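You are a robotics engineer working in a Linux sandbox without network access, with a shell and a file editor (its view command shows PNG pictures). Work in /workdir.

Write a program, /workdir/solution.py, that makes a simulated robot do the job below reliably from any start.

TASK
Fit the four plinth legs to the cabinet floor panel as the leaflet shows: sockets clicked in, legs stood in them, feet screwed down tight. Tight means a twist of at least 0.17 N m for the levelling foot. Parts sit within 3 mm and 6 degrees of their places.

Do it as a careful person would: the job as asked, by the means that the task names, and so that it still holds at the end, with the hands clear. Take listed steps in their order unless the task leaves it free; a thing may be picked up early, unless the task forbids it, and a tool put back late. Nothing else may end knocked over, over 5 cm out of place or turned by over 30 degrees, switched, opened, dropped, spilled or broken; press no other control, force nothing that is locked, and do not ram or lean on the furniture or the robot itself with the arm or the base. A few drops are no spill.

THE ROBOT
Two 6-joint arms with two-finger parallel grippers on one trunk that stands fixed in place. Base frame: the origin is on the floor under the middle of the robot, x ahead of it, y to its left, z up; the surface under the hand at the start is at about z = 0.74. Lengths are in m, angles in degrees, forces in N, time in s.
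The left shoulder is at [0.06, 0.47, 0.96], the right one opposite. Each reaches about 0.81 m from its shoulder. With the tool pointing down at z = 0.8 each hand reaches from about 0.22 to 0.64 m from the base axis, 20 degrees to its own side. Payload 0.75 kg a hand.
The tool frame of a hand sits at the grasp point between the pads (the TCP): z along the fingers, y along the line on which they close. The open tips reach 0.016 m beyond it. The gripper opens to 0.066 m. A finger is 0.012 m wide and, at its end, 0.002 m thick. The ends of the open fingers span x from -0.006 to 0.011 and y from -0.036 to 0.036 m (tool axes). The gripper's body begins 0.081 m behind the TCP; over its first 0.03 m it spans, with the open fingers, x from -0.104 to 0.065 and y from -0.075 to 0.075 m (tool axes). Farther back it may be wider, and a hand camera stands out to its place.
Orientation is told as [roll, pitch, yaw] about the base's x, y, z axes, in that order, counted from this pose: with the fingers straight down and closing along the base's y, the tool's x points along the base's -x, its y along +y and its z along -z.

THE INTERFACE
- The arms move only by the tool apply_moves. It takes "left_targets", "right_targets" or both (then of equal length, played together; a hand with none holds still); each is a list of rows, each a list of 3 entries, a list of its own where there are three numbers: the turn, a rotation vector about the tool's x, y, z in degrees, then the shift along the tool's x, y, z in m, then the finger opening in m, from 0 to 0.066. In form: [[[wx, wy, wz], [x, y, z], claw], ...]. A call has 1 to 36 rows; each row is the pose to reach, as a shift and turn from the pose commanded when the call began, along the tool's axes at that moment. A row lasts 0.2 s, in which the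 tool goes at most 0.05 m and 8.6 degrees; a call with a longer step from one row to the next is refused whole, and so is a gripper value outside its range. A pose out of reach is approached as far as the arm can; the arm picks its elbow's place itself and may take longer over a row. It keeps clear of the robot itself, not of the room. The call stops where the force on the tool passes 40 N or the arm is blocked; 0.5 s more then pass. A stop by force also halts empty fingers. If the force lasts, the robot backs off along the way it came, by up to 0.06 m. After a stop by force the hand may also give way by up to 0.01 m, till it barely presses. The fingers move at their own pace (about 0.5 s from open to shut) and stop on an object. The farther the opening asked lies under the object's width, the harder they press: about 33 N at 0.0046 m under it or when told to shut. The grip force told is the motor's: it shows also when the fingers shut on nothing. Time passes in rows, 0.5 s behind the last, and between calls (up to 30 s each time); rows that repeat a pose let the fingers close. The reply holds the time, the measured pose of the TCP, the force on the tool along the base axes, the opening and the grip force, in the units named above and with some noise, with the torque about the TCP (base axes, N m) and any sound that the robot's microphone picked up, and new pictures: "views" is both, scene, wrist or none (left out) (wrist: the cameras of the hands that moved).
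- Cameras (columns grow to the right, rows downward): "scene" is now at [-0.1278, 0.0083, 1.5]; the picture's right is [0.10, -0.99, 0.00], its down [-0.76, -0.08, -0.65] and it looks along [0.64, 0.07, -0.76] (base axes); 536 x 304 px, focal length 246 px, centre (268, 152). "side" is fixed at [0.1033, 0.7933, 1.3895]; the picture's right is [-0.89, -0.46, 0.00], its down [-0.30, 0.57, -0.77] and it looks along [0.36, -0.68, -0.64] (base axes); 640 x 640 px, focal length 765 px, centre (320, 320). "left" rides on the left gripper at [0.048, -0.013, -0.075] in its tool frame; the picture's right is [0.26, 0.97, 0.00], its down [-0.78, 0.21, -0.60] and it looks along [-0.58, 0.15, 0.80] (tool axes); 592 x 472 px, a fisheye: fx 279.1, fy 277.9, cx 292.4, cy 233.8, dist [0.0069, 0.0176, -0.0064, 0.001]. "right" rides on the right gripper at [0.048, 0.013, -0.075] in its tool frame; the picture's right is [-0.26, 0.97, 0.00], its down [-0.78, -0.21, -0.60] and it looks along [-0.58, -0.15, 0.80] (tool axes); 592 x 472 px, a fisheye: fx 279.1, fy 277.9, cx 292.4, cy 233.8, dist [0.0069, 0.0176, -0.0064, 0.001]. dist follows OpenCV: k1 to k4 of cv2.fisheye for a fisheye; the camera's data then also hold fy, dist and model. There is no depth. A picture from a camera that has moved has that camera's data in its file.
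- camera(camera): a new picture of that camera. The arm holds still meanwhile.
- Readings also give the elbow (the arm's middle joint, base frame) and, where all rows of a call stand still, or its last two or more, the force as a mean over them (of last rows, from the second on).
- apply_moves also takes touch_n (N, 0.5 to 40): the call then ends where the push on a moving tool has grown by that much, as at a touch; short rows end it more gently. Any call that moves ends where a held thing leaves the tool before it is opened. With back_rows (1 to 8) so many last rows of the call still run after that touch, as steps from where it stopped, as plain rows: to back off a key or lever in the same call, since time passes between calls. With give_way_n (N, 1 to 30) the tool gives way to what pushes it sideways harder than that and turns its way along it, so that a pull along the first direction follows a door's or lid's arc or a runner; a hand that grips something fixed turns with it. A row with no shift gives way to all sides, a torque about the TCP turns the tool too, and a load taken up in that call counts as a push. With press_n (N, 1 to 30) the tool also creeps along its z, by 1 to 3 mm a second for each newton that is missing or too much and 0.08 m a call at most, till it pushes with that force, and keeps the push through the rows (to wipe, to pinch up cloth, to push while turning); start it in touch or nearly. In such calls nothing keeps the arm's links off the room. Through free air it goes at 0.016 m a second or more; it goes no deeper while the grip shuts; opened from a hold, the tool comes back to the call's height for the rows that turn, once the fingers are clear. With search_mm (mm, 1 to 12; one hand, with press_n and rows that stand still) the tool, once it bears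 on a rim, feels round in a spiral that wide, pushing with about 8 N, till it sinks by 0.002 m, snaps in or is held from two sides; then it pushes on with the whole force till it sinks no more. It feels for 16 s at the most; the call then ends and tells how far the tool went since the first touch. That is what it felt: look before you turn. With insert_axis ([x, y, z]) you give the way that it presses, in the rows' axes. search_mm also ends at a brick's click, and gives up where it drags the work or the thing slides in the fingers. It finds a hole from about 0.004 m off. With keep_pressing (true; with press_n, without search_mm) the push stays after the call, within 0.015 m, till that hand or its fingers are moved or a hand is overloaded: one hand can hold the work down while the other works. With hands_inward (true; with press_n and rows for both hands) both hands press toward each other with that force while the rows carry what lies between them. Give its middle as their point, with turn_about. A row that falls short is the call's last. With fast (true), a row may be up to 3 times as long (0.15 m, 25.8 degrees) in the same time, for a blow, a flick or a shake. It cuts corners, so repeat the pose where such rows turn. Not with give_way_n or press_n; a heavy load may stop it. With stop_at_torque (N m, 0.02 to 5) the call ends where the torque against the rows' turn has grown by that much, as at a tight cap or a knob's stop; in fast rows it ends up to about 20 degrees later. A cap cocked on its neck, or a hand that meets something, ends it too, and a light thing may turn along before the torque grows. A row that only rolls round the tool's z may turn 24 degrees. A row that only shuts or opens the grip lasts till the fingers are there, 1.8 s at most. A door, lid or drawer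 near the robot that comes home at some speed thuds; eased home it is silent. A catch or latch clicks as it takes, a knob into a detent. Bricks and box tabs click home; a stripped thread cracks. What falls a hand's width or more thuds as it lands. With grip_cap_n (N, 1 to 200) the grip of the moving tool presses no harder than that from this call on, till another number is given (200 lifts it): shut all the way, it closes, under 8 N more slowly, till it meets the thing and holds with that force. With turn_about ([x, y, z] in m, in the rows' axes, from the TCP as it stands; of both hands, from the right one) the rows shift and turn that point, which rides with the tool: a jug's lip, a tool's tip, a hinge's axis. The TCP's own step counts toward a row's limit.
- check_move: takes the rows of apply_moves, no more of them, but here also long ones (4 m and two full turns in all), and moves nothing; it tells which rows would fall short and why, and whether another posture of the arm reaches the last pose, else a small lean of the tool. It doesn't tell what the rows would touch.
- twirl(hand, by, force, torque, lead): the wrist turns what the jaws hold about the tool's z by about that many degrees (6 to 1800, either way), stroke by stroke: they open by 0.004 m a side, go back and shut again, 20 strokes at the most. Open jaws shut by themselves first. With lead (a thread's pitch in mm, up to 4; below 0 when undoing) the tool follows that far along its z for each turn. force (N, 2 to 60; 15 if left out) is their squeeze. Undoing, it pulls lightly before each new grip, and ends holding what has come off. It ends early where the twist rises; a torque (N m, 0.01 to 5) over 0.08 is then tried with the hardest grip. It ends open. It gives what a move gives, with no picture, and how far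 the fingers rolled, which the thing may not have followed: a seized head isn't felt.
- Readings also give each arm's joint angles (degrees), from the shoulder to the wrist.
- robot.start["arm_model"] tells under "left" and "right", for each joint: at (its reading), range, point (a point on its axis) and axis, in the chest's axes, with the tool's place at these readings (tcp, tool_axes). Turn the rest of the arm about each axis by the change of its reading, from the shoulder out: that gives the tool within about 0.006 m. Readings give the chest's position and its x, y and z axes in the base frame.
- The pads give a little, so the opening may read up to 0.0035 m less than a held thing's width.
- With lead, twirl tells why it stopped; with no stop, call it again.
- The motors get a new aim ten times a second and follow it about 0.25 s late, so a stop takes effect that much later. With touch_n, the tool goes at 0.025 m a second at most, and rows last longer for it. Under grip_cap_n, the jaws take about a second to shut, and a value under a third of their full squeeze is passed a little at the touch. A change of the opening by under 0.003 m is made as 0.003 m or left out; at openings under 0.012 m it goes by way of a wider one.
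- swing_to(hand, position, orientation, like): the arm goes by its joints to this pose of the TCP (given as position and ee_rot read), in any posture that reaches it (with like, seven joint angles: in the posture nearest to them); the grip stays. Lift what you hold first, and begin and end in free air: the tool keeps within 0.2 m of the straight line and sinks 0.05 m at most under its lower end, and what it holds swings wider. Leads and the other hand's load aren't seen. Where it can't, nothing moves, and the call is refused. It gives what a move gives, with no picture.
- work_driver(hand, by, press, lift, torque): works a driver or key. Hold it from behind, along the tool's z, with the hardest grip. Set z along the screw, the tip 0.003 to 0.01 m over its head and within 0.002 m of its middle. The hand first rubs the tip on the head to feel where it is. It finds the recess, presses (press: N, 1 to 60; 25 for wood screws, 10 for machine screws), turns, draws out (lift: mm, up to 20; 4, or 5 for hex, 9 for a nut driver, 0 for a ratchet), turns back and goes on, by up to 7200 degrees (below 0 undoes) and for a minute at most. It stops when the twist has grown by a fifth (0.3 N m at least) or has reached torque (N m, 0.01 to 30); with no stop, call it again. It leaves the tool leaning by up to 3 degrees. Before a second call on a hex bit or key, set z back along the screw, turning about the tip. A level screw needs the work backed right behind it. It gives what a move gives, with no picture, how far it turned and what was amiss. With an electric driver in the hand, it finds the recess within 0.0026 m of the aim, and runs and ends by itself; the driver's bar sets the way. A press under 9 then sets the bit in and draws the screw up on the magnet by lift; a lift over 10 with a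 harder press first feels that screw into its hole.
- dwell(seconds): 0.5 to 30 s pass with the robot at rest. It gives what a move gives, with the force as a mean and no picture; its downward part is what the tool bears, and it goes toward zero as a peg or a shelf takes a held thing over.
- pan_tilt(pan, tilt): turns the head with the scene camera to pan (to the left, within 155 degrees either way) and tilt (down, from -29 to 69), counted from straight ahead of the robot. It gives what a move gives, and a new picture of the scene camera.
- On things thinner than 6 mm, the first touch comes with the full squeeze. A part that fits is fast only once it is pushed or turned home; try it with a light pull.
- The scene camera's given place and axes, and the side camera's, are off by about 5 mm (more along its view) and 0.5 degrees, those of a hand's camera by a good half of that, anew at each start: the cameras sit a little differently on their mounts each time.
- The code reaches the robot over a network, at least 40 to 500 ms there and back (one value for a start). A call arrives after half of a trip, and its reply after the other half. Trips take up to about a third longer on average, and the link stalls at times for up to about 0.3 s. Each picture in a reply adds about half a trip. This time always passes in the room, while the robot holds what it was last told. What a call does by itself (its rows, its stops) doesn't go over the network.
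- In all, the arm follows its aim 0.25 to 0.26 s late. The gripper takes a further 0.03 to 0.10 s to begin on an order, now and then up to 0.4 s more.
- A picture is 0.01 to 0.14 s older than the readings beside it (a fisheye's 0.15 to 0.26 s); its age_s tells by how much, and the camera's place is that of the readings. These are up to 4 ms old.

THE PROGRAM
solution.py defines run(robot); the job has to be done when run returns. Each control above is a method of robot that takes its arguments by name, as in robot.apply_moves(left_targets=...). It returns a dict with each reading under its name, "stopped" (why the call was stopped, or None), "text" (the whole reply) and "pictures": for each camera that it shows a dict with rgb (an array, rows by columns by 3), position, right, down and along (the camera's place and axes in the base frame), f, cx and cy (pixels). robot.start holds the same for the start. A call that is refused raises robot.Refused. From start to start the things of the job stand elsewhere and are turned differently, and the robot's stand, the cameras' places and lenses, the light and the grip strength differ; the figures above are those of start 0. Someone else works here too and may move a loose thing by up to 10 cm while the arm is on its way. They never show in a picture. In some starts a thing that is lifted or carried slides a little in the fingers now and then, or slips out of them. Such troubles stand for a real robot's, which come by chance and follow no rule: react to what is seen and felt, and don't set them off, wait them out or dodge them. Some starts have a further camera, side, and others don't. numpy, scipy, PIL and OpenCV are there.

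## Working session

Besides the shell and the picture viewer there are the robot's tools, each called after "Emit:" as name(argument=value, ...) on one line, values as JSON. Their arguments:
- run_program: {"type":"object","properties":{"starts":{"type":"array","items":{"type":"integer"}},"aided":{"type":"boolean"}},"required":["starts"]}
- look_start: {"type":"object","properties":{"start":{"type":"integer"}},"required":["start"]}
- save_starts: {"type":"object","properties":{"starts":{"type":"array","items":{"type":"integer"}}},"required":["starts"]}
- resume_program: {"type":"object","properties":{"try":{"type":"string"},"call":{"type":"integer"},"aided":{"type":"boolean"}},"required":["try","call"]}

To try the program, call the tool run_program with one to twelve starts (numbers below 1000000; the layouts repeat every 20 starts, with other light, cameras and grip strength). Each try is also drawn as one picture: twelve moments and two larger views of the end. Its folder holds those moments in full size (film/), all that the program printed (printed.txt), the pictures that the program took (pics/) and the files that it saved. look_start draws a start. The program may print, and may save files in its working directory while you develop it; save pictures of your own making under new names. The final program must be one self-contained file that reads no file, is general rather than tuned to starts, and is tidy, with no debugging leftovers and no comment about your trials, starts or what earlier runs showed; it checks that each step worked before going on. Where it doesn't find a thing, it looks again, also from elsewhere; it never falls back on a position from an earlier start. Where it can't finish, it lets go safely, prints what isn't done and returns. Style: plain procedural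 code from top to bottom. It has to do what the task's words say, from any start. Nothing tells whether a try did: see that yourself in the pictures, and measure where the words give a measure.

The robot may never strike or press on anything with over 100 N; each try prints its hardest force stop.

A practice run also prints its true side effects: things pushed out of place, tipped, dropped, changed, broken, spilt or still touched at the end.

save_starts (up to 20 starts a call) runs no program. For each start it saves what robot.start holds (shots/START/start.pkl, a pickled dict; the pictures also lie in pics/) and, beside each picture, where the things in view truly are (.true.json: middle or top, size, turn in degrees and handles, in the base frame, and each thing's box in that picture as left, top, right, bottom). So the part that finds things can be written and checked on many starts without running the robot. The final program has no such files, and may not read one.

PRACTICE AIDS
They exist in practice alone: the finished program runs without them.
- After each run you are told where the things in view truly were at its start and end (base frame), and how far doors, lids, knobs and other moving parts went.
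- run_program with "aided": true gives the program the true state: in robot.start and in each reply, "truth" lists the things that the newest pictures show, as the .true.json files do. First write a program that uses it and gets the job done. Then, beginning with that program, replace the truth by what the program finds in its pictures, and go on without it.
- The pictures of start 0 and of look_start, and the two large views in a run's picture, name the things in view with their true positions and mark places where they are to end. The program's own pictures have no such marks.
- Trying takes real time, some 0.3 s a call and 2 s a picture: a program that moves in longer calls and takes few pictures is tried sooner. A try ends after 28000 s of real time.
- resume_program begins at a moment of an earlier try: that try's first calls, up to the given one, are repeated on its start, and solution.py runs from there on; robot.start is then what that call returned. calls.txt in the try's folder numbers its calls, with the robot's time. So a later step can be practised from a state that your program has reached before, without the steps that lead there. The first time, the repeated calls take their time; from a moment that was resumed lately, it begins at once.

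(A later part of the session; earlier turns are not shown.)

Emit:
run_program(starts=[21,22,24,26,27,28,29,30,31,32,34,35], aided=true)

```text
start 21: the program ran to its end; ended at 1831 s after 812 calls; force stops 0; side effects: none; picture: runs/033_start21/film.png
truly, at the start (base frame, m): cabinet floor panel middle [0.505, 0.046, 0.749], turned -81.0 degrees; plinth leg middle [0.596, 0.421, 0.796], turned -113.0 degrees; plinth leg middle [0.667, -0.264, 0.796], turned -78.0 degrees; plinth leg middle [0.564, 0.346, 0.796], turned -113.0 degrees; plinth leg middle [0.684, -0.344, 0.796], turned -78.0 degrees; leg socket middle [0.44, 0.488, 0.776], turned -113.0 degrees; levelling foot middle [0.518, 0.454, 0.764], turned -113.0 degrees; leg socket middle [0.501, -0.3, 0.776], turned -78.0 degrees; levelling foot middle [0.584, -0.282, 0.764], turned -78.0 degrees; leg socket middle [0.408, 0.413, 0.776], turned -113.0 degrees; levelling foot middle [0.486, 0.379, 0.764], turned -113.0 degrees; leg socket middle [0.518, -0.38, 0.776], turned -78.0 degrees; levelling foot middle [0.601, -0.362, 0.764], turned -78.0 degrees; parts rack middle [0.502, 0.417, 0.754], turned -113.0 degrees; parts rack middle [0.592, -0.322, 0.754], turned -78.0 degrees
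truly, at the end (base frame, m): cabinet floor panel middle [0.51, 0.014, 0.749], turned -83.0 degrees; plinth leg middle [0.409, 0.156, 0.816], turned -142.0 degrees; plinth leg middle [0.611, -0.13, 0.816], turned -83.0 degrees; plinth leg middle [0.571, 0.178, 0.816], turned -143.0 degrees; plinth leg middle [0.449, -0.15, 0.816], turned -83.0 degrees; leg socket middle [0.572, 0.178, 0.767], turned -83.0 degrees; levelling foot middle [0.409, 0.156, 0.865], turned -112.0 degrees; leg socket middle [0.449, -0.151, 0.767], turned -83.0 degrees; levelling foot middle [0.611, -0.13, 0.865], turned -83.0 degrees; leg socket middle [0.409, 0.157, 0.767], turned -82.0 degrees; levelling foot middle [0.571, 0.178, 0.865], turned -113.0 degrees; leg socket middle [0.612, -0.129, 0.767], turned -83.0 degrees; levelling foot middle [0.449, -0.15, 0.865], turned -83.0 degrees; parts rack middle [0.492, 0.42, 0.754], turned -113.0 degrees
Done: four legs are fitted.

start 22: the program ran to its end; ended at 1190 s after 694 calls; force stops 0; side effects: cl leg0 on the floor; picture: runs/033_start22/film.png
truly, at the start (base frame, m): cabinet floor panel middle [0.506, 0.053, 0.749], turned -92.0 degrees; plinth leg middle [0.631, 0.46, 0.796], turned -82.0 degrees; plinth leg middle [0.564, -0.33, 0.796], turned -115.0 degrees; plinth leg middle [0.643, 0.379, 0.796], turned -82.0 degrees; plinth leg middle [0.53, -0.404, 0.796], turned -115.0 degrees; leg socket middle [0.463, 0.436, 0.776], turned -82.0 degrees; levelling foot middle [0.547, 0.448, 0.764], turned -82.0 degrees; leg socket middle [0.41, -0.258, 0.776], turned -115.0 degrees; levelling foot middle [0.487, -0.294, 0.764], turned -115.0 degrees; leg socket middle [0.475, 0.355, 0.776], turned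 -82.0 degrees; levelling foot middle [0.559, 0.367, 0.764], turned -82.0 degrees; leg socket middle [0.376, -0.333, 0.776], turned -115.0 degrees; levelling foot middle [0.453, -0.369, 0.764], turned -115.0 degrees; parts rack middle [0.553, 0.407, 0.754], turned -82.0 degrees; parts rack middle [0.47, -0.331, 0.754], turned -115.0 degrees
truly, at the end (base frame, m): cabinet floor panel middle [0.412, 0.028, 0.749], turned -92.0 degrees; plinth leg middle [0.441, -0.328, 0.017], turned 25.0 degrees; plinth leg middle [0.487, -0.13, 0.816], turned -96.0 degrees; plinth leg middle [0.481, -0.051, 0.778], turned -116.0 degrees; plinth leg middle [0.323, -0.123, 0.816], turned -93.0 degrees; leg socket middle [0.5, 0.18, 0.767], turned -92.0 degrees; levelling foot middle [0.338, 0.187, 0.783], turned -69.0 degrees; leg socket middle [0.323, -0.123, 0.767], turned -93.0 degrees; levelling foot middle [0.487, -0.13, 0.865], turned -97.0 degrees; leg socket middle [0.337, 0.187, 0.767], turned -92.0 degrees; levelling foot middle [0.484, -0.002, 0.783], turned -15.0 degrees; leg socket middle [0.487, -0.13, 0.767], turned -93.0 degrees; levelling foot middle [0.45, -0.373, 0.764], turned -113.0 degrees; parts rack middle [0.466, -0.335, 0.754], turned -113.0 degrees; parts rack middle [0.548, 0.408, 0.754], turned -82.0 degrees
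Not done: the foot is not home 692 10

start 24: the program ran to its end; ended at 998 s after 616 calls; force stops 0; side effects: cl leg0 on the floor; picture: runs/033_start24/film.png
truly, at the start (base frame, m): cabinet floor panel middle [0.481, 0.043, 0.749], turned -95.0 degrees; plinth leg middle [0.65, 0.417, 0.796], turned -90.0 degrees; plinth leg middle [0.564, -0.28, 0.796], turned -92.0 degrees; plinth leg middle [0.649, 0.335, 0.796], turned -90.0 degrees; plinth leg middle [0.562, -0.362, 0.796], turned -92.0 degrees; leg socket middle [0.48, 0.418, 0.776], turned -90.0 degrees; levelling foot middle [0.565, 0.417, 0.764], turned -90.0 degrees; leg socket middle [0.394, -0.275, 0.776], turned -92.0 degrees; levelling foot middle [0.479, -0.277, 0.764], turned -92.0 degrees; leg socket middle [0.479, 0.336, 0.776], turned -90.0 degrees; levelling foot middle [0.564, 0.335, 0.764], turned -90.0 degrees; leg socket middle [0.392, -0.357, 0.776], turned -92.0 degrees; levelling foot middle [0.477, -0.359, 0.764], turned -92.0 degrees; parts rack middle [0.478, -0.318, 0.754], turned -92.0 degrees; parts rack middle [0.564, 0.376, 0.754], turned -90.0 degrees
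truly, at the end (base frame, m): cabinet floor panel middle [0.418, 0.152, 0.766], turned -85.0 degrees; plinth leg middle [0.304, -0.83, 0.017], turned 121.0 degrees; plinth leg middle [0.514, 0.001, 0.821], turned -85.0 degrees; plinth leg middle [0.499, 0.107, 0.792], turned 54.0 degrees; plinth leg middle [0.351, -0.014, 0.82], turned -84.0 degrees; leg socket middle [0.485, 0.313, 0.796], turned -84.0 degrees; levelling foot middle [0.559, 0.418, 0.764], turned -91.0 degrees; leg socket middle [0.351, -0.011, 0.771], turned -84.0 degrees; levelling foot middle [0.514, -0.003, 0.874], turned -2.0 degrees; leg socket middle [0.321, 0.297, 0.795], turned -85.0 degrees; levelling foot middle [0.539, 0.078, 0.795], turned 54.0 degrees; leg socket middle [0.514, 0.005, 0.773], turned -85.0 degrees; levelling foot middle [0.473, -0.361, 0.764], turned -91.0 degrees; parts rack middle [0.474, -0.321, 0.754], turned -91.0 degrees; parts rack middle [0.559, 0.377, 0.754], turned -91.0 degrees; leaflet middle [0.831, 0.033, 0.873], turned -85.0 degrees
Not done: the foot is not home 614 9

start 26: the program ran to its end; ended at 1689 s after 838 calls; force stops 0; side effects: none; picture: runs/033_start26/film.png
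truly, at the start (base frame, m): cabinet floor panel middle [0.468, 0.055, 0.749], turned -101.0 degrees; plinth leg middle [0.656, 0.478, 0.796], turned -83.0 degrees; plinth leg middle [0.499, -0.283, 0.796], turned -88.0 degrees; plinth leg middle [0.666, 0.396, 0.796], turned -83.0 degrees; plinth leg middle [0.501, -0.365, 0.796], turned -88.0 degrees; leg socket middle [0.487, 0.457, 0.776], turned -83.0 degrees; levelling foot middle [0.572, 0.468, 0.764], turned -83.0 degrees; leg socket middle [0.329, -0.289, 0.776], turned -88.0 degrees; levelling foot middle [0.414, -0.286, 0.764], turned -88.0 degrees; leg socket middle [0.497, 0.376, 0.776], turned -83.0 degrees; levelling foot middle [0.582, 0.386, 0.764], turned -83.0 degrees; leg socket middle [0.331, -0.371, 0.776], turned -88.0 degrees; levelling foot middle [0.416, -0.368, 0.764], turned -88.0 degrees; parts rack middle [0.415, -0.327, 0.754], turned -88.0 degrees; parts rack middle [0.577, 0.427, 0.754], turned -83.0 degrees
truly, at the end (base frame, m): cabinet floor panel middle [0.471, 0.043, 0.749], turned -102.0 degrees; plinth leg middle [0.421, 0.211, 0.816], turned -101.0 degrees; plinth leg middle [0.519, -0.125, 0.816], turned -102.0 degrees; plinth leg middle [0.581, 0.178, 0.816], turned -102.0 degrees; plinth leg middle [0.359, -0.092, 0.816], turned -102.0 degrees; leg socket middle [0.582, 0.178, 0.767], turned -102.0 degrees; levelling foot middle [0.421, 0.211, 0.865], turned -72.0 degrees; leg socket middle [0.359, -0.093, 0.767], turned -101.0 degrees; levelling foot middle [0.519, -0.125, 0.865], turned -72.0 degrees; leg socket middle [0.421, 0.211, 0.767], turned -101.0 degrees; levelling foot middle [0.581, 0.178, 0.865], turned -71.0 degrees; leg socket middle [0.52, -0.125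, 0.767], turned -102.0 degrees; levelling foot middle [0.359, -0.092, 0.865], turned -71.0 degrees; parts rack middle [0.41, -0.329, 0.754], turned -88.0 degrees; parts rack middle [0.571, 0.427, 0.754], turned -83.0 degrees
Done: four legs are fitted.

start 27: the program ran to its end; ended at 1160 s after 654 calls; force stops 0; side effects: cl leg2 on the floor; cl foot2 on the floor; picture: runs/033_start27/film.png
truly, at the start (base frame, m): cabinet floor panel middle [0.53, 0.029, 0.749], turned -92.0 degrees; plinth leg middle [0.669, 0.441, 0.796], turned -104.0 degrees; plinth leg middle [0.568, -0.282, 0.796], turned -92.0 degrees; plinth leg middle [0.65, 0.361, 0.796], turned -104.0 degrees; plinth leg middle [0.565, -0.363, 0.796], turned -92.0 degrees; leg socket middle [0.504, 0.481, 0.776], turned -104.0 degrees; levelling foot middle [0.587, 0.461, 0.764], turned -104.0 degrees; leg socket middle [0.398, -0.276, 0.776], turned -92.0 degrees; levelling foot middle [0.483, -0.279, 0.764], turned -92.0 degrees; leg socket middle [0.485, 0.402, 0.776], turned -104.0 degrees; levelling foot middle [0.567, 0.381, 0.764], turned -104.0 degrees; leg socket middle [0.395, -0.358, 0.776], turned -92.0 degrees; levelling foot middle [0.48, -0.361, 0.764], turned -92.0 degrees; parts rack middle [0.577, 0.421, 0.754], turned -104.0 degrees; parts rack middle [0.482, -0.32, 0.754], turned -92.0 degrees
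truly, at the end (base frame, m): cabinet floor panel middle [0.413, 0.016, 0.749], turned -98.0 degrees; plinth leg middle [0.12, -0.175, 0.063], turned -166.0 degrees; plinth leg middle [0.472, -0.149, 0.816], turned -98.0 degrees; plinth leg middle [0.411, -0.595, 0.02], turned -61.0 degrees; plinth leg middle [0.335, -0.237, 0.757], turned -36.0 degrees; leg socket middle [0.517, 0.157, 0.767], turned -98.0 degrees; levelling foot middle [0.583, 0.461, 0.764], turned -104.0 degrees; leg socket middle [0.31, -0.126, 0.767], turned -98.0 degrees; levelling foot middle [0.472, -0.149, 0.865], turned -97.0 degrees; leg socket middle [0.354, 0.181, 0.767], turned -98.0 degrees; levelling foot middle [0.391, -0.639, 0.025], turned -58.0 degrees; leg socket middle [0.472, -0.149, 0.767], turned -98.0 degrees; levelling foot middle [0.476, -0.365, 0.764], turned -92.0 degrees; parts rack middle [0.477, -0.324, 0.754], turned -92.0 degrees; parts rack middle [0.573, 0.421, 0.754], turned -103.0 degrees; leaflet middle [0.817, -0.003, 0.873], turned -96.0 degrees
Not done: the foot is not home 652 9

start 28: the program ran to its end; ended at 1530 s after 808 calls; force stops 0; side effects: none; picture: runs/033_start28/film.png
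truly, at the start (base frame, m): cabinet floor panel middle [0.48, 0.042, 0.749], turned -98.0 degrees; plinth leg middle [0.557, 0.419, 0.796], turned -109.0 degrees; plinth leg middle [0.64, -0.289, 0.796], turned -91.0 degrees; plinth leg middle [0.53, 0.342, 0.796], turned -109.0 degrees; plinth leg middle [0.638, -0.371, 0.796], turned -91.0 degrees; leg socket middle [0.397, 0.475, 0.776], turned -109.0 degrees; levelling foot middle [0.477, 0.447, 0.764], turned -109.0 degrees; leg socket middle [0.47, -0.285, 0.776], turned -91.0 degrees; levelling foot middle [0.555, -0.287, 0.764], turned -91.0 degrees; leg socket middle [0.37, 0.398, 0.776], turned -109.0 degrees; levelling foot middle [0.45, 0.37, 0.764], turned -109.0 degrees; leg socket middle [0.468, -0.367, 0.776], turned -91.0 degrees; levelling foot middle [0.553, -0.369, 0.764], turned -91.0 degrees; parts rack middle [0.463, 0.408, 0.754], turned -109.0 degrees
truly, at the end (base frame, m): cabinet floor panel middle [0.481, 0.029, 0.749], turned -100.0 degrees; plinth leg middle [0.426, 0.195, 0.816], turned -100.0 degrees; plinth leg middle [0.535, -0.138, 0.816], turned -100.0 degrees; plinth leg middle [0.588, 0.168, 0.816], turned -100.0 degrees; plinth leg middle [0.374, -0.11, 0.816], turned -100.0 degrees; leg socket middle [0.588, 0.167, 0.767], turned -100.0 degrees; levelling foot middle [0.426, 0.195, 0.865], turned -100.0 degrees; leg socket middle [0.374, -0.11, 0.767], turned -100.0 degrees; levelling foot middle [0.535, -0.138, 0.865], turned -99.0 degrees; leg socket middle [0.426, 0.195, 0.767], turned -100.0 degrees; levelling foot middle [0.588, 0.168, 0.865], turned -100.0 degrees; leg socket middle [0.535, -0.138, 0.767], turned -100.0 degrees; levelling foot middle [0.374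, -0.11, 0.865], turned -71.0 degrees; parts rack middle [0.456, 0.41, 0.754], turned -109.0 degrees; parts rack middle [0.546, -0.33, 0.754], turned -91.0 degrees
Done: four legs are fitted.

start 29: the program ran to its end; ended at 944 s after 592 calls; force stops 0; side effects: none; picture: runs/033_start29/film.png
truly, at the start (base frame, m): cabinet floor panel middle [0.472, 0.041, 0.749], turned -89.0 degrees; plinth leg middle [0.609, 0.445, 0.796], turned -85.0 degrees; plinth leg middle [0.5, -0.29, 0.796], turned -94.0 degrees; plinth leg middle [0.617, 0.363, 0.796], turned -85.0 degrees; plinth leg middle [0.494, -0.372, 0.796], turned -94.0 degrees; leg socket middle [0.44, 0.43, 0.776], turned -85.0 degrees; levelling foot middle [0.525, 0.437, 0.764], turned -85.0 degrees; leg socket middle [0.33, -0.278, 0.776], turned -94.0 degrees; levelling foot middle [0.415, -0.284, 0.764], turned -94.0 degrees; leg socket middle [0.448, 0.348, 0.776], turned -85.0 degrees; levelling foot middle [0.532, 0.356, 0.764], turned -85.0 degrees; leg socket middle [0.325, -0.36, 0.776], turned -94.0 degrees; levelling foot middle [0.409, -0.366, 0.764], turned -94.0 degrees; parts rack middle [0.529, 0.396, 0.754], turned -85.0 degrees; parts rack middle [0.412, -0.325, 0.754], turned -94.0 degrees
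truly, at the end (base frame, m): cabinet floor panel middle [0.425, 0.013, 0.749], turned -89.0 degrees; plinth leg middle [0.341, 0.167, 0.816], turned -91.0 degrees; plinth leg middle [0.509, -0.141, 0.816], turned -89.0 degrees; plinth leg middle [0.505, 0.169, 0.816], turned -89.0 degrees; plinth leg middle [0.345, -0.143, 0.816], turned -88.0 degrees; leg socket middle [0.505, 0.169, 0.767], turned -89.0 degrees; levelling foot middle [0.521, 0.438, 0.764], turned -85.0 degrees; leg socket middle [0.345, -0.143, 0.767], turned -89.0 degrees; levelling foot middle [0.413, -0.286, 0.764], turned -94.0 degrees; leg socket middle [0.341, 0.167, 0.767], turned -89.0 degrees; levelling foot middle [0.505, 0.169, 0.865], turned -89.0 degrees; leg socket middle [0.509, -0.141, 0.767], turned -89.0 degrees; levelling foot middle [0.408, -0.368, 0.764], turned -94.0 degrees; parts rack middle [0.411, -0.327, 0.754], turned -94.0 degrees; leaflet middle [0.774, 0.037, 0.873], turned -93.0 degrees; parts rack middle [0.525, 0.398, 0.754], turned -85.0 degrees
Not done: no foot could be taken from the rack 590 9

start 30: the program ran to its end; ended at 179 s after 126 calls; force stops 0; side effects: none; picture: runs/033_start30/film.png
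truly, at the start (base frame, m): cabinet floor panel middle [0.467, 0.057, 0.749], turned -92.0 degrees; plinth leg middle [0.635, 0.458, 0.796], turned -80.0 degrees; plinth leg middle [0.499, -0.267, 0.796], turned -87.0 degrees; plinth leg middle [0.649, 0.377, 0.796], turned -80.0 degrees; plinth leg middle [0.503, -0.349, 0.796], turned -87.0 degrees; leg socket middle [0.468, 0.429, 0.776], turned -80.0 degrees; levelling foot middle [0.551, 0.443, 0.764], turned -80.0 degrees; leg socket middle [0.329, -0.277, 0.776], turned -87.0 degrees; levelling foot middle [0.414, -0.272, 0.764], turned -87.0 degrees; leg socket middle [0.482, 0.348, 0.776], turned -80.0 degrees; levelling foot middle [0.566, 0.363, 0.764], turned -80.0 degrees; leg socket middle [0.334, -0.359, 0.776], turned -87.0 degrees; levelling foot middle [0.419, -0.354, 0.764], turned -87.0 degrees; parts rack middle [0.559, 0.403, 0.754], turned -80.0 degrees; parts rack middle [0.416, -0.313, 0.754], turned -87.0 degrees
truly, at the end (base frame, m): cabinet floor panel middle [0.467, 0.056, 0.749], turned -92.0 degrees; plinth leg middle [0.635, 0.458, 0.796], turned -80.0 degrees; plinth leg middle [0.499, -0.267, 0.796], turned -87.0 degrees; plinth leg middle [0.649, 0.377, 0.796], turned -80.0 degrees; plinth leg middle [0.503, -0.349, 0.796], turned -87.0 degrees; leg socket middle [0.468, 0.429, 0.776], turned -80.0 degrees; levelling foot middle [0.551, 0.444, 0.764], turned -80.0 degrees; leg socket middle [0.379, -0.096, 0.767], turned -92.0 degrees; levelling foot middle [0.414, -0.272, 0.764], turned -87.0 degrees; leg socket middle [0.391, 0.214, 0.767], turned -92.0 degrees; levelling foot middle [0.565, 0.363, 0.764], turned -80.0 degrees; leg socket middle [0.334, -0.359, 0.776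], turned -87.0 degrees; levelling foot middle [0.419, -0.354, 0.764], turned -87.0 degrees; parts rack middle [0.416, -0.313, 0.754], turned -87.0 degrees; leaflet middle [0.78, -0.015, 0.873], turned -88.0 degrees; parts rack middle [0.558, 0.403, 0.754], turned -80.0 degrees
Not done: the socket is not home 124 1

start 31: the program ran to its end; ended at 184 s after 132 calls; force stops 1, the hardest at 44 N; side effects: none; picture: runs/033_start31/film.png
truly, at the start (base frame, m): cabinet floor panel middle [0.526, 0.059, 0.749], turned -95.0 degrees; plinth leg middle [0.544, 0.439, 0.796], turned -86.0 degrees; plinth leg middle [0.608, -0.267, 0.796], turned -90.0 degrees; plinth leg middle [0.549, 0.357, 0.796], turned -86.0 degrees; plinth leg middle [0.609, -0.349, 0.796], turned -90.0 degrees; leg socket middle [0.374, 0.428, 0.776], turned -86.0 degrees; levelling foot middle [0.459, 0.433, 0.764], turned -86.0 degrees; leg socket middle [0.438, -0.268, 0.776], turned -90.0 degrees; levelling foot middle [0.523, -0.268, 0.764], turned -90.0 degrees; leg socket middle [0.379, 0.346, 0.776], turned -86.0 degrees; levelling foot middle [0.464, 0.352, 0.764], turned -86.0 degrees; leg socket middle [0.439, -0.35, 0.776], turned -90.0 degrees; levelling foot middle [0.524, -0.35, 0.764], turned -90.0 degrees; parts rack middle [0.461, 0.393, 0.754], turned -86.0 degrees
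truly, at the end (base frame, m): cabinet floor panel middle [0.478, 0.087, 0.749], turned -81.0 degrees; plinth leg middle [0.544, 0.439, 0.796], turned -87.0 degrees; plinth leg middle [0.608, -0.267, 0.796], turned -89.0 degrees; plinth leg middle [0.548, 0.358, 0.796], turned -87.0 degrees; plinth leg middle [0.609, -0.349, 0.796], turned -89.0 degrees; leg socket middle [0.374, 0.43, 0.776], turned -87.0 degrees; levelling foot middle [0.459, 0.434, 0.764], turned -87.0 degrees; leg socket middle [0.42, -0.079, 0.767], turned -81.0 degrees; levelling foot middle [0.523, -0.268, 0.764], turned -89.0 degrees; leg socket middle [0.373, 0.228, 0.767], turned -81.0 degrees; levelling foot middle [0.463, 0.353, 0.764], turned -87.0 degrees; leg socket middle [0.439, -0.351, 0.776], turned -89.0 degrees; levelling foot middle [0.524, -0.35, 0.764], turned -89.0 degrees; parts rack middle [0.461, 0.394, 0.754], turned -87.0 degrees; parts rack middle [0.524, -0.309, 0.754], turned -89.0 degrees
Not done: the socket is not home 130 1

start 32: the program ran to its end; ended at 149 s after 87 calls; force stops 0; side effects: none; picture: runs/033_start32/film.png
truly, at the start (base frame, m): cabinet floor panel middle [0.471, 0.016, 0.749], turned -85.0 degrees; plinth leg middle [0.577, 0.413, 0.796], turned -80.0 degrees; plinth leg middle [0.551, -0.274, 0.796], turned -65.0 degrees; plinth leg middle [0.591, 0.333, 0.796], turned -80.0 degrees; plinth leg middle [0.586, -0.348, 0.796], turned -65.0 degrees; leg socket middle [0.409, 0.383, 0.776], turned -80.0 degrees; levelling foot middle [0.493, 0.398, 0.764], turned -80.0 degrees; leg socket middle [0.397, -0.345, 0.776], turned -65.0 degrees; levelling foot middle [0.474, -0.309, 0.764], turned -65.0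 degrees; leg socket middle [0.424, 0.302, 0.776], turned -80.0 degrees; levelling foot middle [0.508, 0.318, 0.764], turned -80.0 degrees; leg socket middle [0.431, -0.419, 0.776], turned -65.0 degrees; levelling foot middle [0.508, -0.384, 0.764], turned -65.0 degrees; parts rack middle [0.5, 0.358, 0.754], turned -80.0 degrees; parts rack middle [0.491, -0.346, 0.754], turned -65.0 degrees
truly, at the end (base frame, m): cabinet floor panel middle [0.471, 0.016, 0.749], turned -85.0 degrees; plinth leg middle [0.577, 0.414, 0.796], turned -80.0 degrees; plinth leg middle [0.551, -0.274, 0.796], turned -65.0 degrees; plinth leg middle [0.59, 0.333, 0.796], turned -80.0 degrees; plinth leg middle [0.586, -0.348, 0.796], turned -65.0 degrees; leg socket middle [0.409, 0.385, 0.776], turned -80.0 degrees; levelling foot middle [0.493, 0.399, 0.764], turned -80.0 degrees; leg socket middle [0.397, -0.345, 0.776], turned -65.0 degrees; levelling foot middle [0.474, -0.309, 0.764], turned -65.0 degrees; leg socket middle [0.377, 0.163, 0.767], turned -85.0 degrees; levelling foot middle [0.507, 0.319, 0.764], turned -80.0 degrees; leg socket middle [0.431, -0.419, 0.776], turned -65.0 degrees; levelling foot middle [0.508, -0.384, 0.764], turned -65.0 degrees; parts rack middle [0.5, 0.359, 0.754], turned -80.0 degrees; parts rack middle [0.491, -0.346, 0.754], turned -65.0 degrees; leaflet middle [0.801, 0.021, 0.873], turned -99.0 degrees
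Not done: the socket is not home 85 0

start 34: the program ran to its end; ended at 1503 s after 833 calls; force stops 0; side effects: none; picture: runs/033_start34/film.png
truly, at the start (base frame, m): cabinet floor panel middle [0.507, 0.057, 0.749], turned -82.0 degrees; plinth leg middle [0.556, 0.46, 0.796], turned -91.0 degrees; plinth leg middle [0.563, -0.256, 0.796], turned -95.0 degrees; plinth leg middle [0.555, 0.378, 0.796], turned -91.0 degrees; plinth leg middle [0.555, -0.337, 0.796], turned -95.0 degrees; leg socket middle [0.386, 0.462, 0.776], turned -91.0 degrees; levelling foot middle [0.471, 0.461, 0.764], turned -91.0 degrees; leg socket middle [0.394, -0.24, 0.776], turned -95.0 degrees; levelling foot middle [0.479, -0.248, 0.764], turned -95.0 degrees; leg socket middle [0.385, 0.38, 0.776], turned -91.0 degrees; levelling foot middle [0.47, 0.379, 0.764], turned -91.0 degrees; leg socket middle [0.386, -0.321, 0.776], turned -95.0 degrees; levelling foot middle [0.471, -0.329, 0.764], turned -95.0 degrees; parts rack middle [0.471, 0.42, 0.754], turned -91.0 degrees; parts rack middle [0.475, -0.289, 0.754], turned -95.0 degrees
truly, at the end (base frame, m): cabinet floor panel middle [0.515, 0.036, 0.749], turned -92.0 degrees; plinth leg middle [0.438, 0.193, 0.816], turned -92.0 degrees; plinth leg middle [0.591, -0.122, 0.816], turned -92.0 degrees; plinth leg middle [0.602, 0.188, 0.816], turned -92.0 degrees; plinth leg middle [0.428, -0.116, 0.816], turned -92.0 degrees; leg socket middle [0.602, 0.188, 0.767], turned -92.0 degrees; levelling foot middle [0.438, 0.193, 0.865], turned -92.0 degrees; leg socket middle [0.428, -0.116, 0.767], turned -92.0 degrees; levelling foot middle [0.591, -0.122, 0.865], turned -93.0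 degrees; leg socket middle [0.438, 0.194, 0.767], turned -92.0 degrees; levelling foot middle [0.602, 0.188, 0.865], turned -92.0 degrees; leg socket middle [0.592, -0.122, 0.767], turned -92.0 degrees; levelling foot middle [0.428, -0.116, 0.865], turned -92.0 degrees; parts rack middle [0.463, 0.421, 0.754], turned -91.0 degrees; parts rack middle [0.468, -0.292, 0.754], turned -94.0 degrees
Done: four legs are fitted.

start 35: the program ran to its end; ended at 154 s after 101 calls; force stops 0; side effects: none; picture: runs/033_start35/film.png
truly, at the start (base frame, m): cabinet floor panel middle [0.501, 0.049, 0.749], turned -82.0 degrees; plinth leg middle [0.584, 0.453, 0.796], turned -92.0 degrees; plinth leg middle [0.567, -0.305, 0.796], turned -97.0 degrees; plinth leg middle [0.582, 0.371, 0.796], turned -92.0 degrees; plinth leg middle [0.557, -0.386, 0.796], turned -97.0 degrees; leg socket middle [0.415, 0.457, 0.776], turned -92.0 degrees; levelling foot middle [0.499, 0.455, 0.764], turned -92.0 degrees; leg socket middle [0.398, -0.284, 0.776], turned -97.0 degrees; levelling foot middle [0.482, -0.295, 0.764], turned -97.0 degrees; leg socket middle [0.412, 0.375, 0.776], turned -92.0 degrees; levelling foot middle [0.497, 0.373, 0.764], turned -92.0 degrees; leg socket middle [0.388, -0.366, 0.776], turned -97.0 degrees; levelling foot middle [0.472, -0.376, 0.764], turned -97.0 degrees; parts rack middle [0.498, 0.414, 0.754], turned -92.0 degrees; parts rack middle [0.477, -0.335, 0.754], turned -97.0 degrees
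truly, at the end (base frame, m): cabinet floor panel middle [0.501, 0.049, 0.749], turned -82.0 degrees; plinth leg middle [0.584, 0.453, 0.796], turned -92.0 degrees; plinth leg middle [0.566, -0.305, 0.796], turned -96.0 degrees; plinth leg middle [0.582, 0.371, 0.796], turned -92.0 degrees; plinth leg middle [0.557, -0.387, 0.796], turned -96.0 degrees; leg socket middle [0.415, 0.458, 0.776], turned -92.0 degrees; levelling foot middle [0.5, 0.455, 0.764], turned -92.0 degrees; leg socket middle [0.392, -0.288, 0.776], turned -97.0 degrees; levelling foot middle [0.481, -0.296, 0.764], turned -96.0 degrees; leg socket middle [0.397, 0.191, 0.767], turned -81.0 degrees; levelling foot middle [0.497, 0.373, 0.764], turned -92.0 degrees; leg socket middle [0.388, -0.368, 0.776], turned -96.0 degrees; levelling foot middle [0.472, -0.378, 0.764], turned -96.0 degrees; parts rack middle [0.477, -0.337, 0.754], turned -96.0 degrees; parts rack middle [0.498, 0.414, 0.754], turned -92.0 degrees
Not done: a part slipped out of the fingers 99 1
```

```bash
cd /workdir; ls; ls runs | tail -20; wc -l dev/*.py; cat dev/a_head.py; cat dev/build.sh; cat dev/z_dev.py
```

```text
dev
pics
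runs
shots
solution.py
start0
tmp
031_start3
031_start33
031_start4
031_start6
031_start7
031_start8
031_start9
032_start0
033_start21
033_start22
033_start24
033_start26
033_start27
033_start28
033_start29
033_start30
033_start31
033_start32
033_start34
033_start35
  122 dev/a_head.py
  305 dev/b_vision.py
  185 dev/c_arm.py
  486 dev/d_task.py
   21 dev/e1.py
   33 dev/e2.py
   21 dev/e3.py
   12 dev/e4.py
   23 dev/e5.py
   19 dev/ev.py
   25 dev/geo.py
   52 dev/lib0.py
   15 dev/mont.py
   11 dev/pics.py
   53 dev/replay.py
   31 dev/t_off.py
  105 dev/vis0.py
   51 dev/x1.py
   85 dev/z_dev.py
 1655 total
"""Fit the four plinth legs to the cabinet floor panel: sockets, then legs, then feet.

Poses are 4x4 matrices in the base frame, lengths are in m and angles in degrees.
A thing's own frame has z up and x along the rack or across the panel.
"""
import math

import cv2
import numpy as np
from scipy.optimize import least_squares
from scipy.spatial import ConvexHull
from scipy.spatial.transform import Rotation

inv = np.linalg.inv
norm = np.linalg.norm


# ---------------------------------------------------------------- poses

def pose(shift=(0, 0, 0), turn=(0, 0, 0)):
    result = np.eye(4)
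    result[:3, :3] = Rotation.from_rotvec(np.array(turn, float), degrees=True).as_matrix()
    result[:3, 3] = shift
    return result


def flat(x, y, z, yaw=0.0):
    return pose((x, y, z), (0, 0, yaw))


def turn_about(point, turn):
    return pose(point, turn) @ pose(-np.asarray(point))


def carry(frame, points):
    return np.asarray(points) @ frame[:3, :3].T + frame[:3, 3]


def turn_of(frame):
    return Rotation.from_matrix(frame[:3, :3]).as_rotvec(degrees=True)


def yaw_of(frame):
    """Heading of a frame, taken from its y axis."""
    return math.degrees(math.atan2(-frame[0, 1], frame[1, 1]))


def lean_of(frame):
    return math.degrees(math.acos(min(1.0, frame[2, 2])))


def wrap(angle, period):
    return (angle + period / 2) % period - period / 2


def polygon(sides, radius, phase=0.0):
    angles = np.radians(phase + np.arange(sides) * 360 / sides)
    return radius * np.stack([np.cos(angles), np.sin(angles)], 1)


def rectangle(half_x, half_y):
    return np.array([(half_x, half_y), (-half_x, half_y), (-half_x, -half_y), (half_x, -half_y)])


# ---------------------------------------------------------------- the kit and the robot

TABLE_Z = 0.74
PANEL_Z = TABLE_Z + 0.018
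RACK_Z = TABLE_Z + 0.028
PANEL_HALF = (0.1325, 0.21)
RACK_HALF = (0.125, 0.082)
CORNER = (0.082, 0.155)
HOLES = [(sx * CORNER[0], sy * CORNER[1] + dy) for sx in (-1, 1) for sy in (-1, 1) for dy in (-0.015, 0.015)]
RACK_ROWS = {"socket": (-0.085, 0.0), "foot": (0.0, -0.022), "leg": (0.085, -0.024)}
RACK_COLUMN = 0.041

# Each kind is a list of upright prisms (outline, bottom, top) and a list of openings (outline, height).
PRISMS = {
    "panel": [(rectangle(*PANEL_HALF), -0.018, 0.0)],
    "socket": [(polygon(48, 0.028), 0.0, 0.005), (polygon(6, 0.0215), 0.005, 0.028)],
    "leg": [(polygon(48, 0.017), 0.024, 0.105)],
    "whole leg": [(polygon(6, 0.0149), 0.0, 0.024), (polygon(48, 0.017), 0.024, 0.105)],
    "foot": [(polygon(12, 0.026), 0.0228, 0.036)],
}
OPENINGS = {
    "panel": [(polygon(16, 0.00525) + hole, 0.0) for hole in HOLES],
    "socket": [(polygon(6, 0.0155), 0.028)],
    "leg": [(polygon(32, 0.0124), 0.105)],
    "whole leg": [(polygon(32, 0.0124), 0.105)],
    "foot": [],
}

HANDS = ("left", "right")
SIDE = {"left": 1, "right": -1}
DOWN = pose(turn=(0, 180, 0))
WRIST = (0.0, 0.0, -0.2)
OPEN = 0.066

# A finger in tool axes, in mm, with y counted outward from its pad.
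FINGER_EDGES = [((9.1, 0, 16), (-0.7, 0, 16), (0, -1, 1)),
                ((-0.7, 0, 16), (-25, 6.8, -51.1), (-1, -1, 0)),
                ((9.1, 2.1, 16), (17.6, 20.3, -26.1), (1, 1, 0))]
FINGER_HULLS = [[(-0.7, 0, 16), (9.1, 0, 16), (-0.7, 2.1, 16), (9.1, 2.1, 16), (26, 0, -65), (26, 37, -65),
                 (-30, 8, -65), (-30, 37, -65), (-12, 0, -65)],
                [(x, y, z) for x, z in ((20, -42), (33, -48), (40, -60), (40, -85), (-30, -85), (-30, -65)) for y in (0, 38)]]

LONGEST_REACH = 0.59
OFFSET_SPREAD = (0.7, 0.8, 0.1, 1.0, 3.0, 2.0, 3.0)
WIDE, FINE = (32, 20, 12, 6, 3, 2), (14, 8, 4, 2, 2)

# For each kind, above its origin: where it is gripped and where it ends. Above the panel: where its origin
# ends up and where it stands as it begins to enter.
GRIP_Z = {"socket": 0.024, "leg": 0.087, "foot": 0.041}
GRIP_WIDTH = {"socket": 0.036, "leg": 0.033, "foot": 0.049}
GRIP_YAWS = {"socket": (0, -60, 60), "leg": (0, -20, 20, -40, 40), "foot": (-15, 15, -45, 45)}
SYMMETRY = {"socket": 180, "leg": 60, "foot": 30}
SEAT_Z = {"socket": 0.0, "leg": 0.005, "foot": 0.088}
ENTRY_Z = {"socket": 0.011, "leg": 0.028, "foot": 0.110}
CARRY_Z = {"socket": 0.91, "leg": 0.98, "foot": 0.97}
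SLIDES = [pose((x, 0, z), (0, turn, 0)) for turn in (0, -9, 9, -18, 18) for z in (0, 0.006) for x in (0, -0.005, 0.005)]
CLEAR_Z = 0.96
FOOT_TORQUE = 0.33
#!/bin/bash
# dev/build.sh [final] : joins the pieces into solution.py
cd /workdir
if [ "$1" = final ]; then cat dev/a_head.py dev/b_vision.py dev/c_arm.py dev/d_task.py | grep -v '# DEV' > solution.py
else cat dev/a_head.py dev/b_vision.py dev/c_arm.py dev/d_task.py dev/z_dev.py $1 > solution.py; fi
python3 -c "import ast;ast.parse(open('/workdir/solution.py').read())"


# DEV-only helpers
import pickle as _pickle
np.set_printoptions(precision=2, suppress=True, linewidth=200)
LOG, FITS, MARK = [], [], {"calls": 0}
VERBOSE = True


class Recorder:
    def __init__(self, robot):
        self._robot, self.start, self.Refused = robot, robot.start, robot.Refused
        LOG.append(("start", {}, self._strip(robot.start)))

    def _strip(self, r):
        r = dict(r)
        if r.get("pictures"):
            r["pictures"] = {c: {k: v for k, v in p.items() if k != "rgb"} for c, p in r["pictures"].items()}
        return r

    def __getattr__(self, name):
        def call(**kw):
            r = getattr(self._robot, name)(**kw)
            MARK["calls"] += 1
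            MARK["last"] = r
            if r.get("truth"):
                MARK["truth"] = r["truth"]
            LOG.append((name, kw, self._strip(r)))
            return r
        return call


def dump_log():
    if not MARK.get("replay"):
        _pickle.dump(LOG, open("log.pkl", "wb"))


def trace_fit(view, rows, targets, weight, err, frame):
    if MARK["calls"] in MARK.get("keep", ()):
        FITS.append((MARK["calls"], view, rows, targets, weight, err, frame))


def _fmt(v):
    if isinstance(v, (float, np.floating)):
        return f"{v:.2f}"
    if isinstance(v, np.ndarray):
        if v.shape == (4, 4):
            return f"<{v[0,3]*1e3:.1f} {v[1,3]*1e3:.1f} {v[2,3]*1e3:.1f} yaw {yaw_of(v):.1f} lean {lean_of(v):.1f}>"
        return "[" + " ".join(f"{x:.1f}" for x in v) + "]"
    return str(v)


def say(arm, *what):
    print(f"{MARK['calls']:4d} {arm['hand'][0].upper() if arm else '-'}", *[_fmt(w) for w in what])


def trace_move(arm, rows, options):
    r, h = arm["reading"], arm["hand"]
    if r["stopped"] or options or MARK.get("moves"):
        t = tool_pose(arm)
        say(arm, "   move", len(rows), np.array(rows[-1][1]) * 1e3, list(options.values()) or "", "->", t[:3, 3] * 1e3, turn_of(t @ DOWN), "F", np.array(r[h + "_force"]), "g", round(grip_width(arm) * 1e3, 1), extra_text(r))


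def extra_text(r):
    return " | ".join(l.split("; the commanded")[0] for l in r["text"].split("\n") if l and not l.startswith(("left", "right", "chest", "head", "time", "stops so far")))[:260]


def say_truth(name, near):
    for t in MARK.get("truth", []):
        if name in t["name"] and norm(np.array(t["centre"][:2]) - near[:2, 3]) < 0.06:
            say(None, "   truth", t["name"], t["centre"], t["yaw"], t["tilt"], t["foot_top_z"])


_lines = []
_print = print


def print(*a):
    _lines.append(" ".join(str(x) for x in a).replace(" lean 0.0>", ">").replace(" 758.0", "").replace(" 768.0", ""))
    if MARK.get("replay"):
        _print(_lines[-1])
    else:
        open("trace.txt", "a").write(_lines[-1] + "\n")
        if not _lines[-1][:4].strip().isdigit():
            _print(_lines[-1])
```

```bash
cd /workdir; cat dev/c_arm.py
```

```text
# ---------------------------------------------------------------- moving an arm

class Stuck(Exception):
    """The job cannot go on."""


class Dropped(Stuck):
    """The held part has left the fingers."""


def make_arm(robot, hand):
    """What is known of an arm. Offsets, trim and mount correct its readings and are found from pictures."""
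    start, model = robot.start, robot.start["arm_model"][hand]
    chest = pose(start["chest position"])
    return {"robot": robot, "hand": hand, "model": model, "chest": chest, "shoulder": carry(chest, model["point"][1]),
            "reading": start, "opening": OPEN, "held": None, "offsets": np.zeros(7), "trim": np.zeros(3),
            "mount": inv(read_pose(start, hand)) @ stated_pose(start["pictures"][hand])}


def read_pose(reading, hand):
    result = pose(reading[hand + "_position"])
    result[:3, :3] = Rotation.from_euler("xyz", reading[hand + "_ee_rot"], degrees=True).as_matrix() @ DOWN[:3, :3]
    return result


def offset_pose(arm, reading, offsets):
    """Where the tool is at a reading if each joint stands off by its offset."""
    model, hand = arm["model"], arm["hand"]
    true_chain = read_chain = arm["chest"]
    for point, axis, at, angle, offset in zip(model["point"], np.array(model["axis"]), model["at"],
                                              reading[hand + "_joint angles"], offsets):
        read_chain = read_chain @ turn_about(point, axis * (angle - at))
        true_chain = true_chain @ turn_about(point, axis * (angle - at + offset))
    return true_chain @ inv(read_chain) @ read_pose(reading, hand)


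def trimmed(tool, trim):
    """A tool pose, leaned at the wrist about x and y and raised."""
    return pose((0, 0, trim[2])) @ turn_about(carry(tool, WRIST), (trim[0], trim[1], 0)) @ tool


def tool_pose(arm):
    return trimmed(offset_pose(arm, arm["reading"], arm["offsets"]), arm["trim"])


def grip_width(arm):
    return arm["reading"][arm["hand"] + "_grip_width"]


def stretch(arm, tool):
    return norm(carry(tool, WRIST) - arm["shoulder"])


def raised(frame, height):
    return pose((0, 0, height)) @ frame


def within_reach(arm, tool):
    """The pose, drawn toward the shoulder at the same height as far as that is needed."""
    inward = (arm["shoulder"] - carry(tool, WRIST)) * (1, 1, 0)
    while stretch(arm, tool) > LONGEST_REACH:
        tool = pose(0.003 * inward / norm(inward)) @ tool
    return tool


def rows_to(arm, target, pace=0.035, count=1):
    tool = tool_pose(arm)
    turn = turn_of(inv(tool) @ target)
    shift = read_pose(arm["reading"], arm["hand"])[:3, :3].T @ (target[:3, 3] - tool[:3, 3])
    count = min(32, max(count, math.ceil(norm(shift) / pace), math.ceil(norm(turn) / 7.5)))
    return [[(turn * k / count).tolist(), (shift * k / count).tolist(), arm["opening"]] for k in range(1, count + 1)]


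def still_rows(arm, count):
    return [[[0, 0, 0], [0, 0, 0], arm["opening"]]] * count


def play(arm, rows, views="none", **options):
    arm["reading"] = arm["robot"].apply_moves(**{arm["hand"] + "_targets": rows}, views=views, **options)
    trace_move(arm, rows, options)  # DEV
    if arm["held"] and (grip_width(arm) < 0.015 or "left the tool" in arm["reading"]["text"]):
        arm["held"] = None
        raise Dropped("a part slipped out of the fingers")
    return arm["reading"]


def move(arm, target, pace=0.035, **options):
    rows = rows_to(arm, target, pace)
    return play(arm, rows + rows[-1:], **options)


def settle(arm, target, slack=0.002, tries=5):
    """Move, and make up for what the soft joints fall short, until the tool is within the slack."""
    for _ in range(tries):
        miss = inv(tool_pose(arm)) @ target
        if norm(miss[:3, 3]) < slack and norm(turn_of(miss)) < 500 * slack:
            return
        move(arm, target)


def set_opening(arm, opening):
    arm["opening"] = opening
    for _ in range(3):
        if not play(arm, still_rows(arm, 4))["stopped"]:
            return


def travel(arm, target, height):
    """Go to a pose by way of a height of the TCP that clears everything."""
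    tool = tool_pose(arm)
    if tool[2, 3] < height - 0.01:
        settle(arm, within_reach(arm, raised(tool, height + 0.005 - tool[2, 3])), 0.015, 2)
    move(arm, within_reach(arm, raised(target, max(0.0, height - target[2, 3]))))
    settle(arm, target, 0.005, 3)


def tool_at(place, height, yaw=0.0, tilt=0.0):
    """The tool over a place, its fingers leaning away from the robot by the tilt."""
    return place @ flat(0, 0, height, yaw) @ pose(turn=(0, 180 - tilt, 0))


def park(arm):
    travel(arm, tool_at(flat(0.27, SIDE[arm["hand"]] * 0.5, 0), 1.02), 1.0)


# ---------------------------------------------------------------- seeing with a hand's camera

def sight(arm):
    """A picture from the hand at rest, in which the fingers count as blocking the sight."""
    picture = play(arm, still_rows(arm, 2), views="wrist")["pictures"][arm["hand"]]
    return make_view(picture, placed(finger_hulls(grip_width(arm)), inv(arm["mount"])))


def camera_pose(arm):
    return tool_pose(arm) @ arm["mount"]


def fit_free(view, group, guess, spread, reaches):
    """The pose of a group in the camera's frame, with all six freedoms, and how well it fits."""
    x, count, share = fit_edges(view, lambda eye: group_edges(group, eye), lambda x: guess @ pose(x[:3], x[3:]),
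                                spread, reaches)
    return guess @ pose(x[:3], x[3:]), count, share


def fit_standing(arm, view, group, guess, reaches, turn=2):
    """The place of a group that stands level, the arm's trim that goes with it, and how well they fit."""
    tool = offset_pose(arm, arm["reading"], arm["offsets"])

    def place(x):
        return inv(trimmed(tool, arm["trim"] + x[3:]) @ arm["mount"]) @ guess @ flat(x[0], x[1], 0, x[2])

    x, count, share = fit_edges(view, lambda eye: group_edges(group, eye), place, (0.008, 0.008, turn, 0.6, 0.6, 0.002), reaches)
    return guess @ flat(x[0], x[1], 0, x[2]), arm["trim"] + x[3:], count, share


def fit_mount(arm, view):
    """Find how the camera sits on the hand from the outline of the open fingers."""
    stated = arm["mount"]

    def mount(x):
        return pose(x[:3]) @ stated @ pose(turn=x[3:])

    x, _, share = fit_edges(view, lambda eye: finger_edges(grip_width(arm)), lambda x: inv(mount(x)),
                            [0.003] * 3 + [0.3] * 3, (24, 16, 8, 4, 2), [])
    if share > 0.7:
        arm["mount"] = mount(x)
    say(arm, "mount", x[:3] * 1e3, x[3:], share)  # DEV
    return share > 0.7


def solve_offsets(arm, looks, panel):
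    """The joint offsets and the panel's place that explain the looks, each a reading and the panel as seen."""
    def misfit(x):
        place = panel @ flat(x[7] / 100, x[8] / 100, 0, x[9])
        errors = [x / (*OFFSET_SPREAD, 10, 10, 20)]
        for reading, seen in looks:
            error = inv(offset_pose(arm, reading, x[:7])) @ place @ inv(seen) @ inv(arm["mount"])
            errors += [error[:3, 3] / 0.0015, turn_of(error) / 0.4]
        return np.concatenate(errors)

    solved = least_squares(misfit, np.zeros(10))
    x = solved.x
    return x[:7], panel @ flat(x[7] / 100, x[8] / 100, 0, x[9]), float(np.abs(solved.fun[10:]).max())
```

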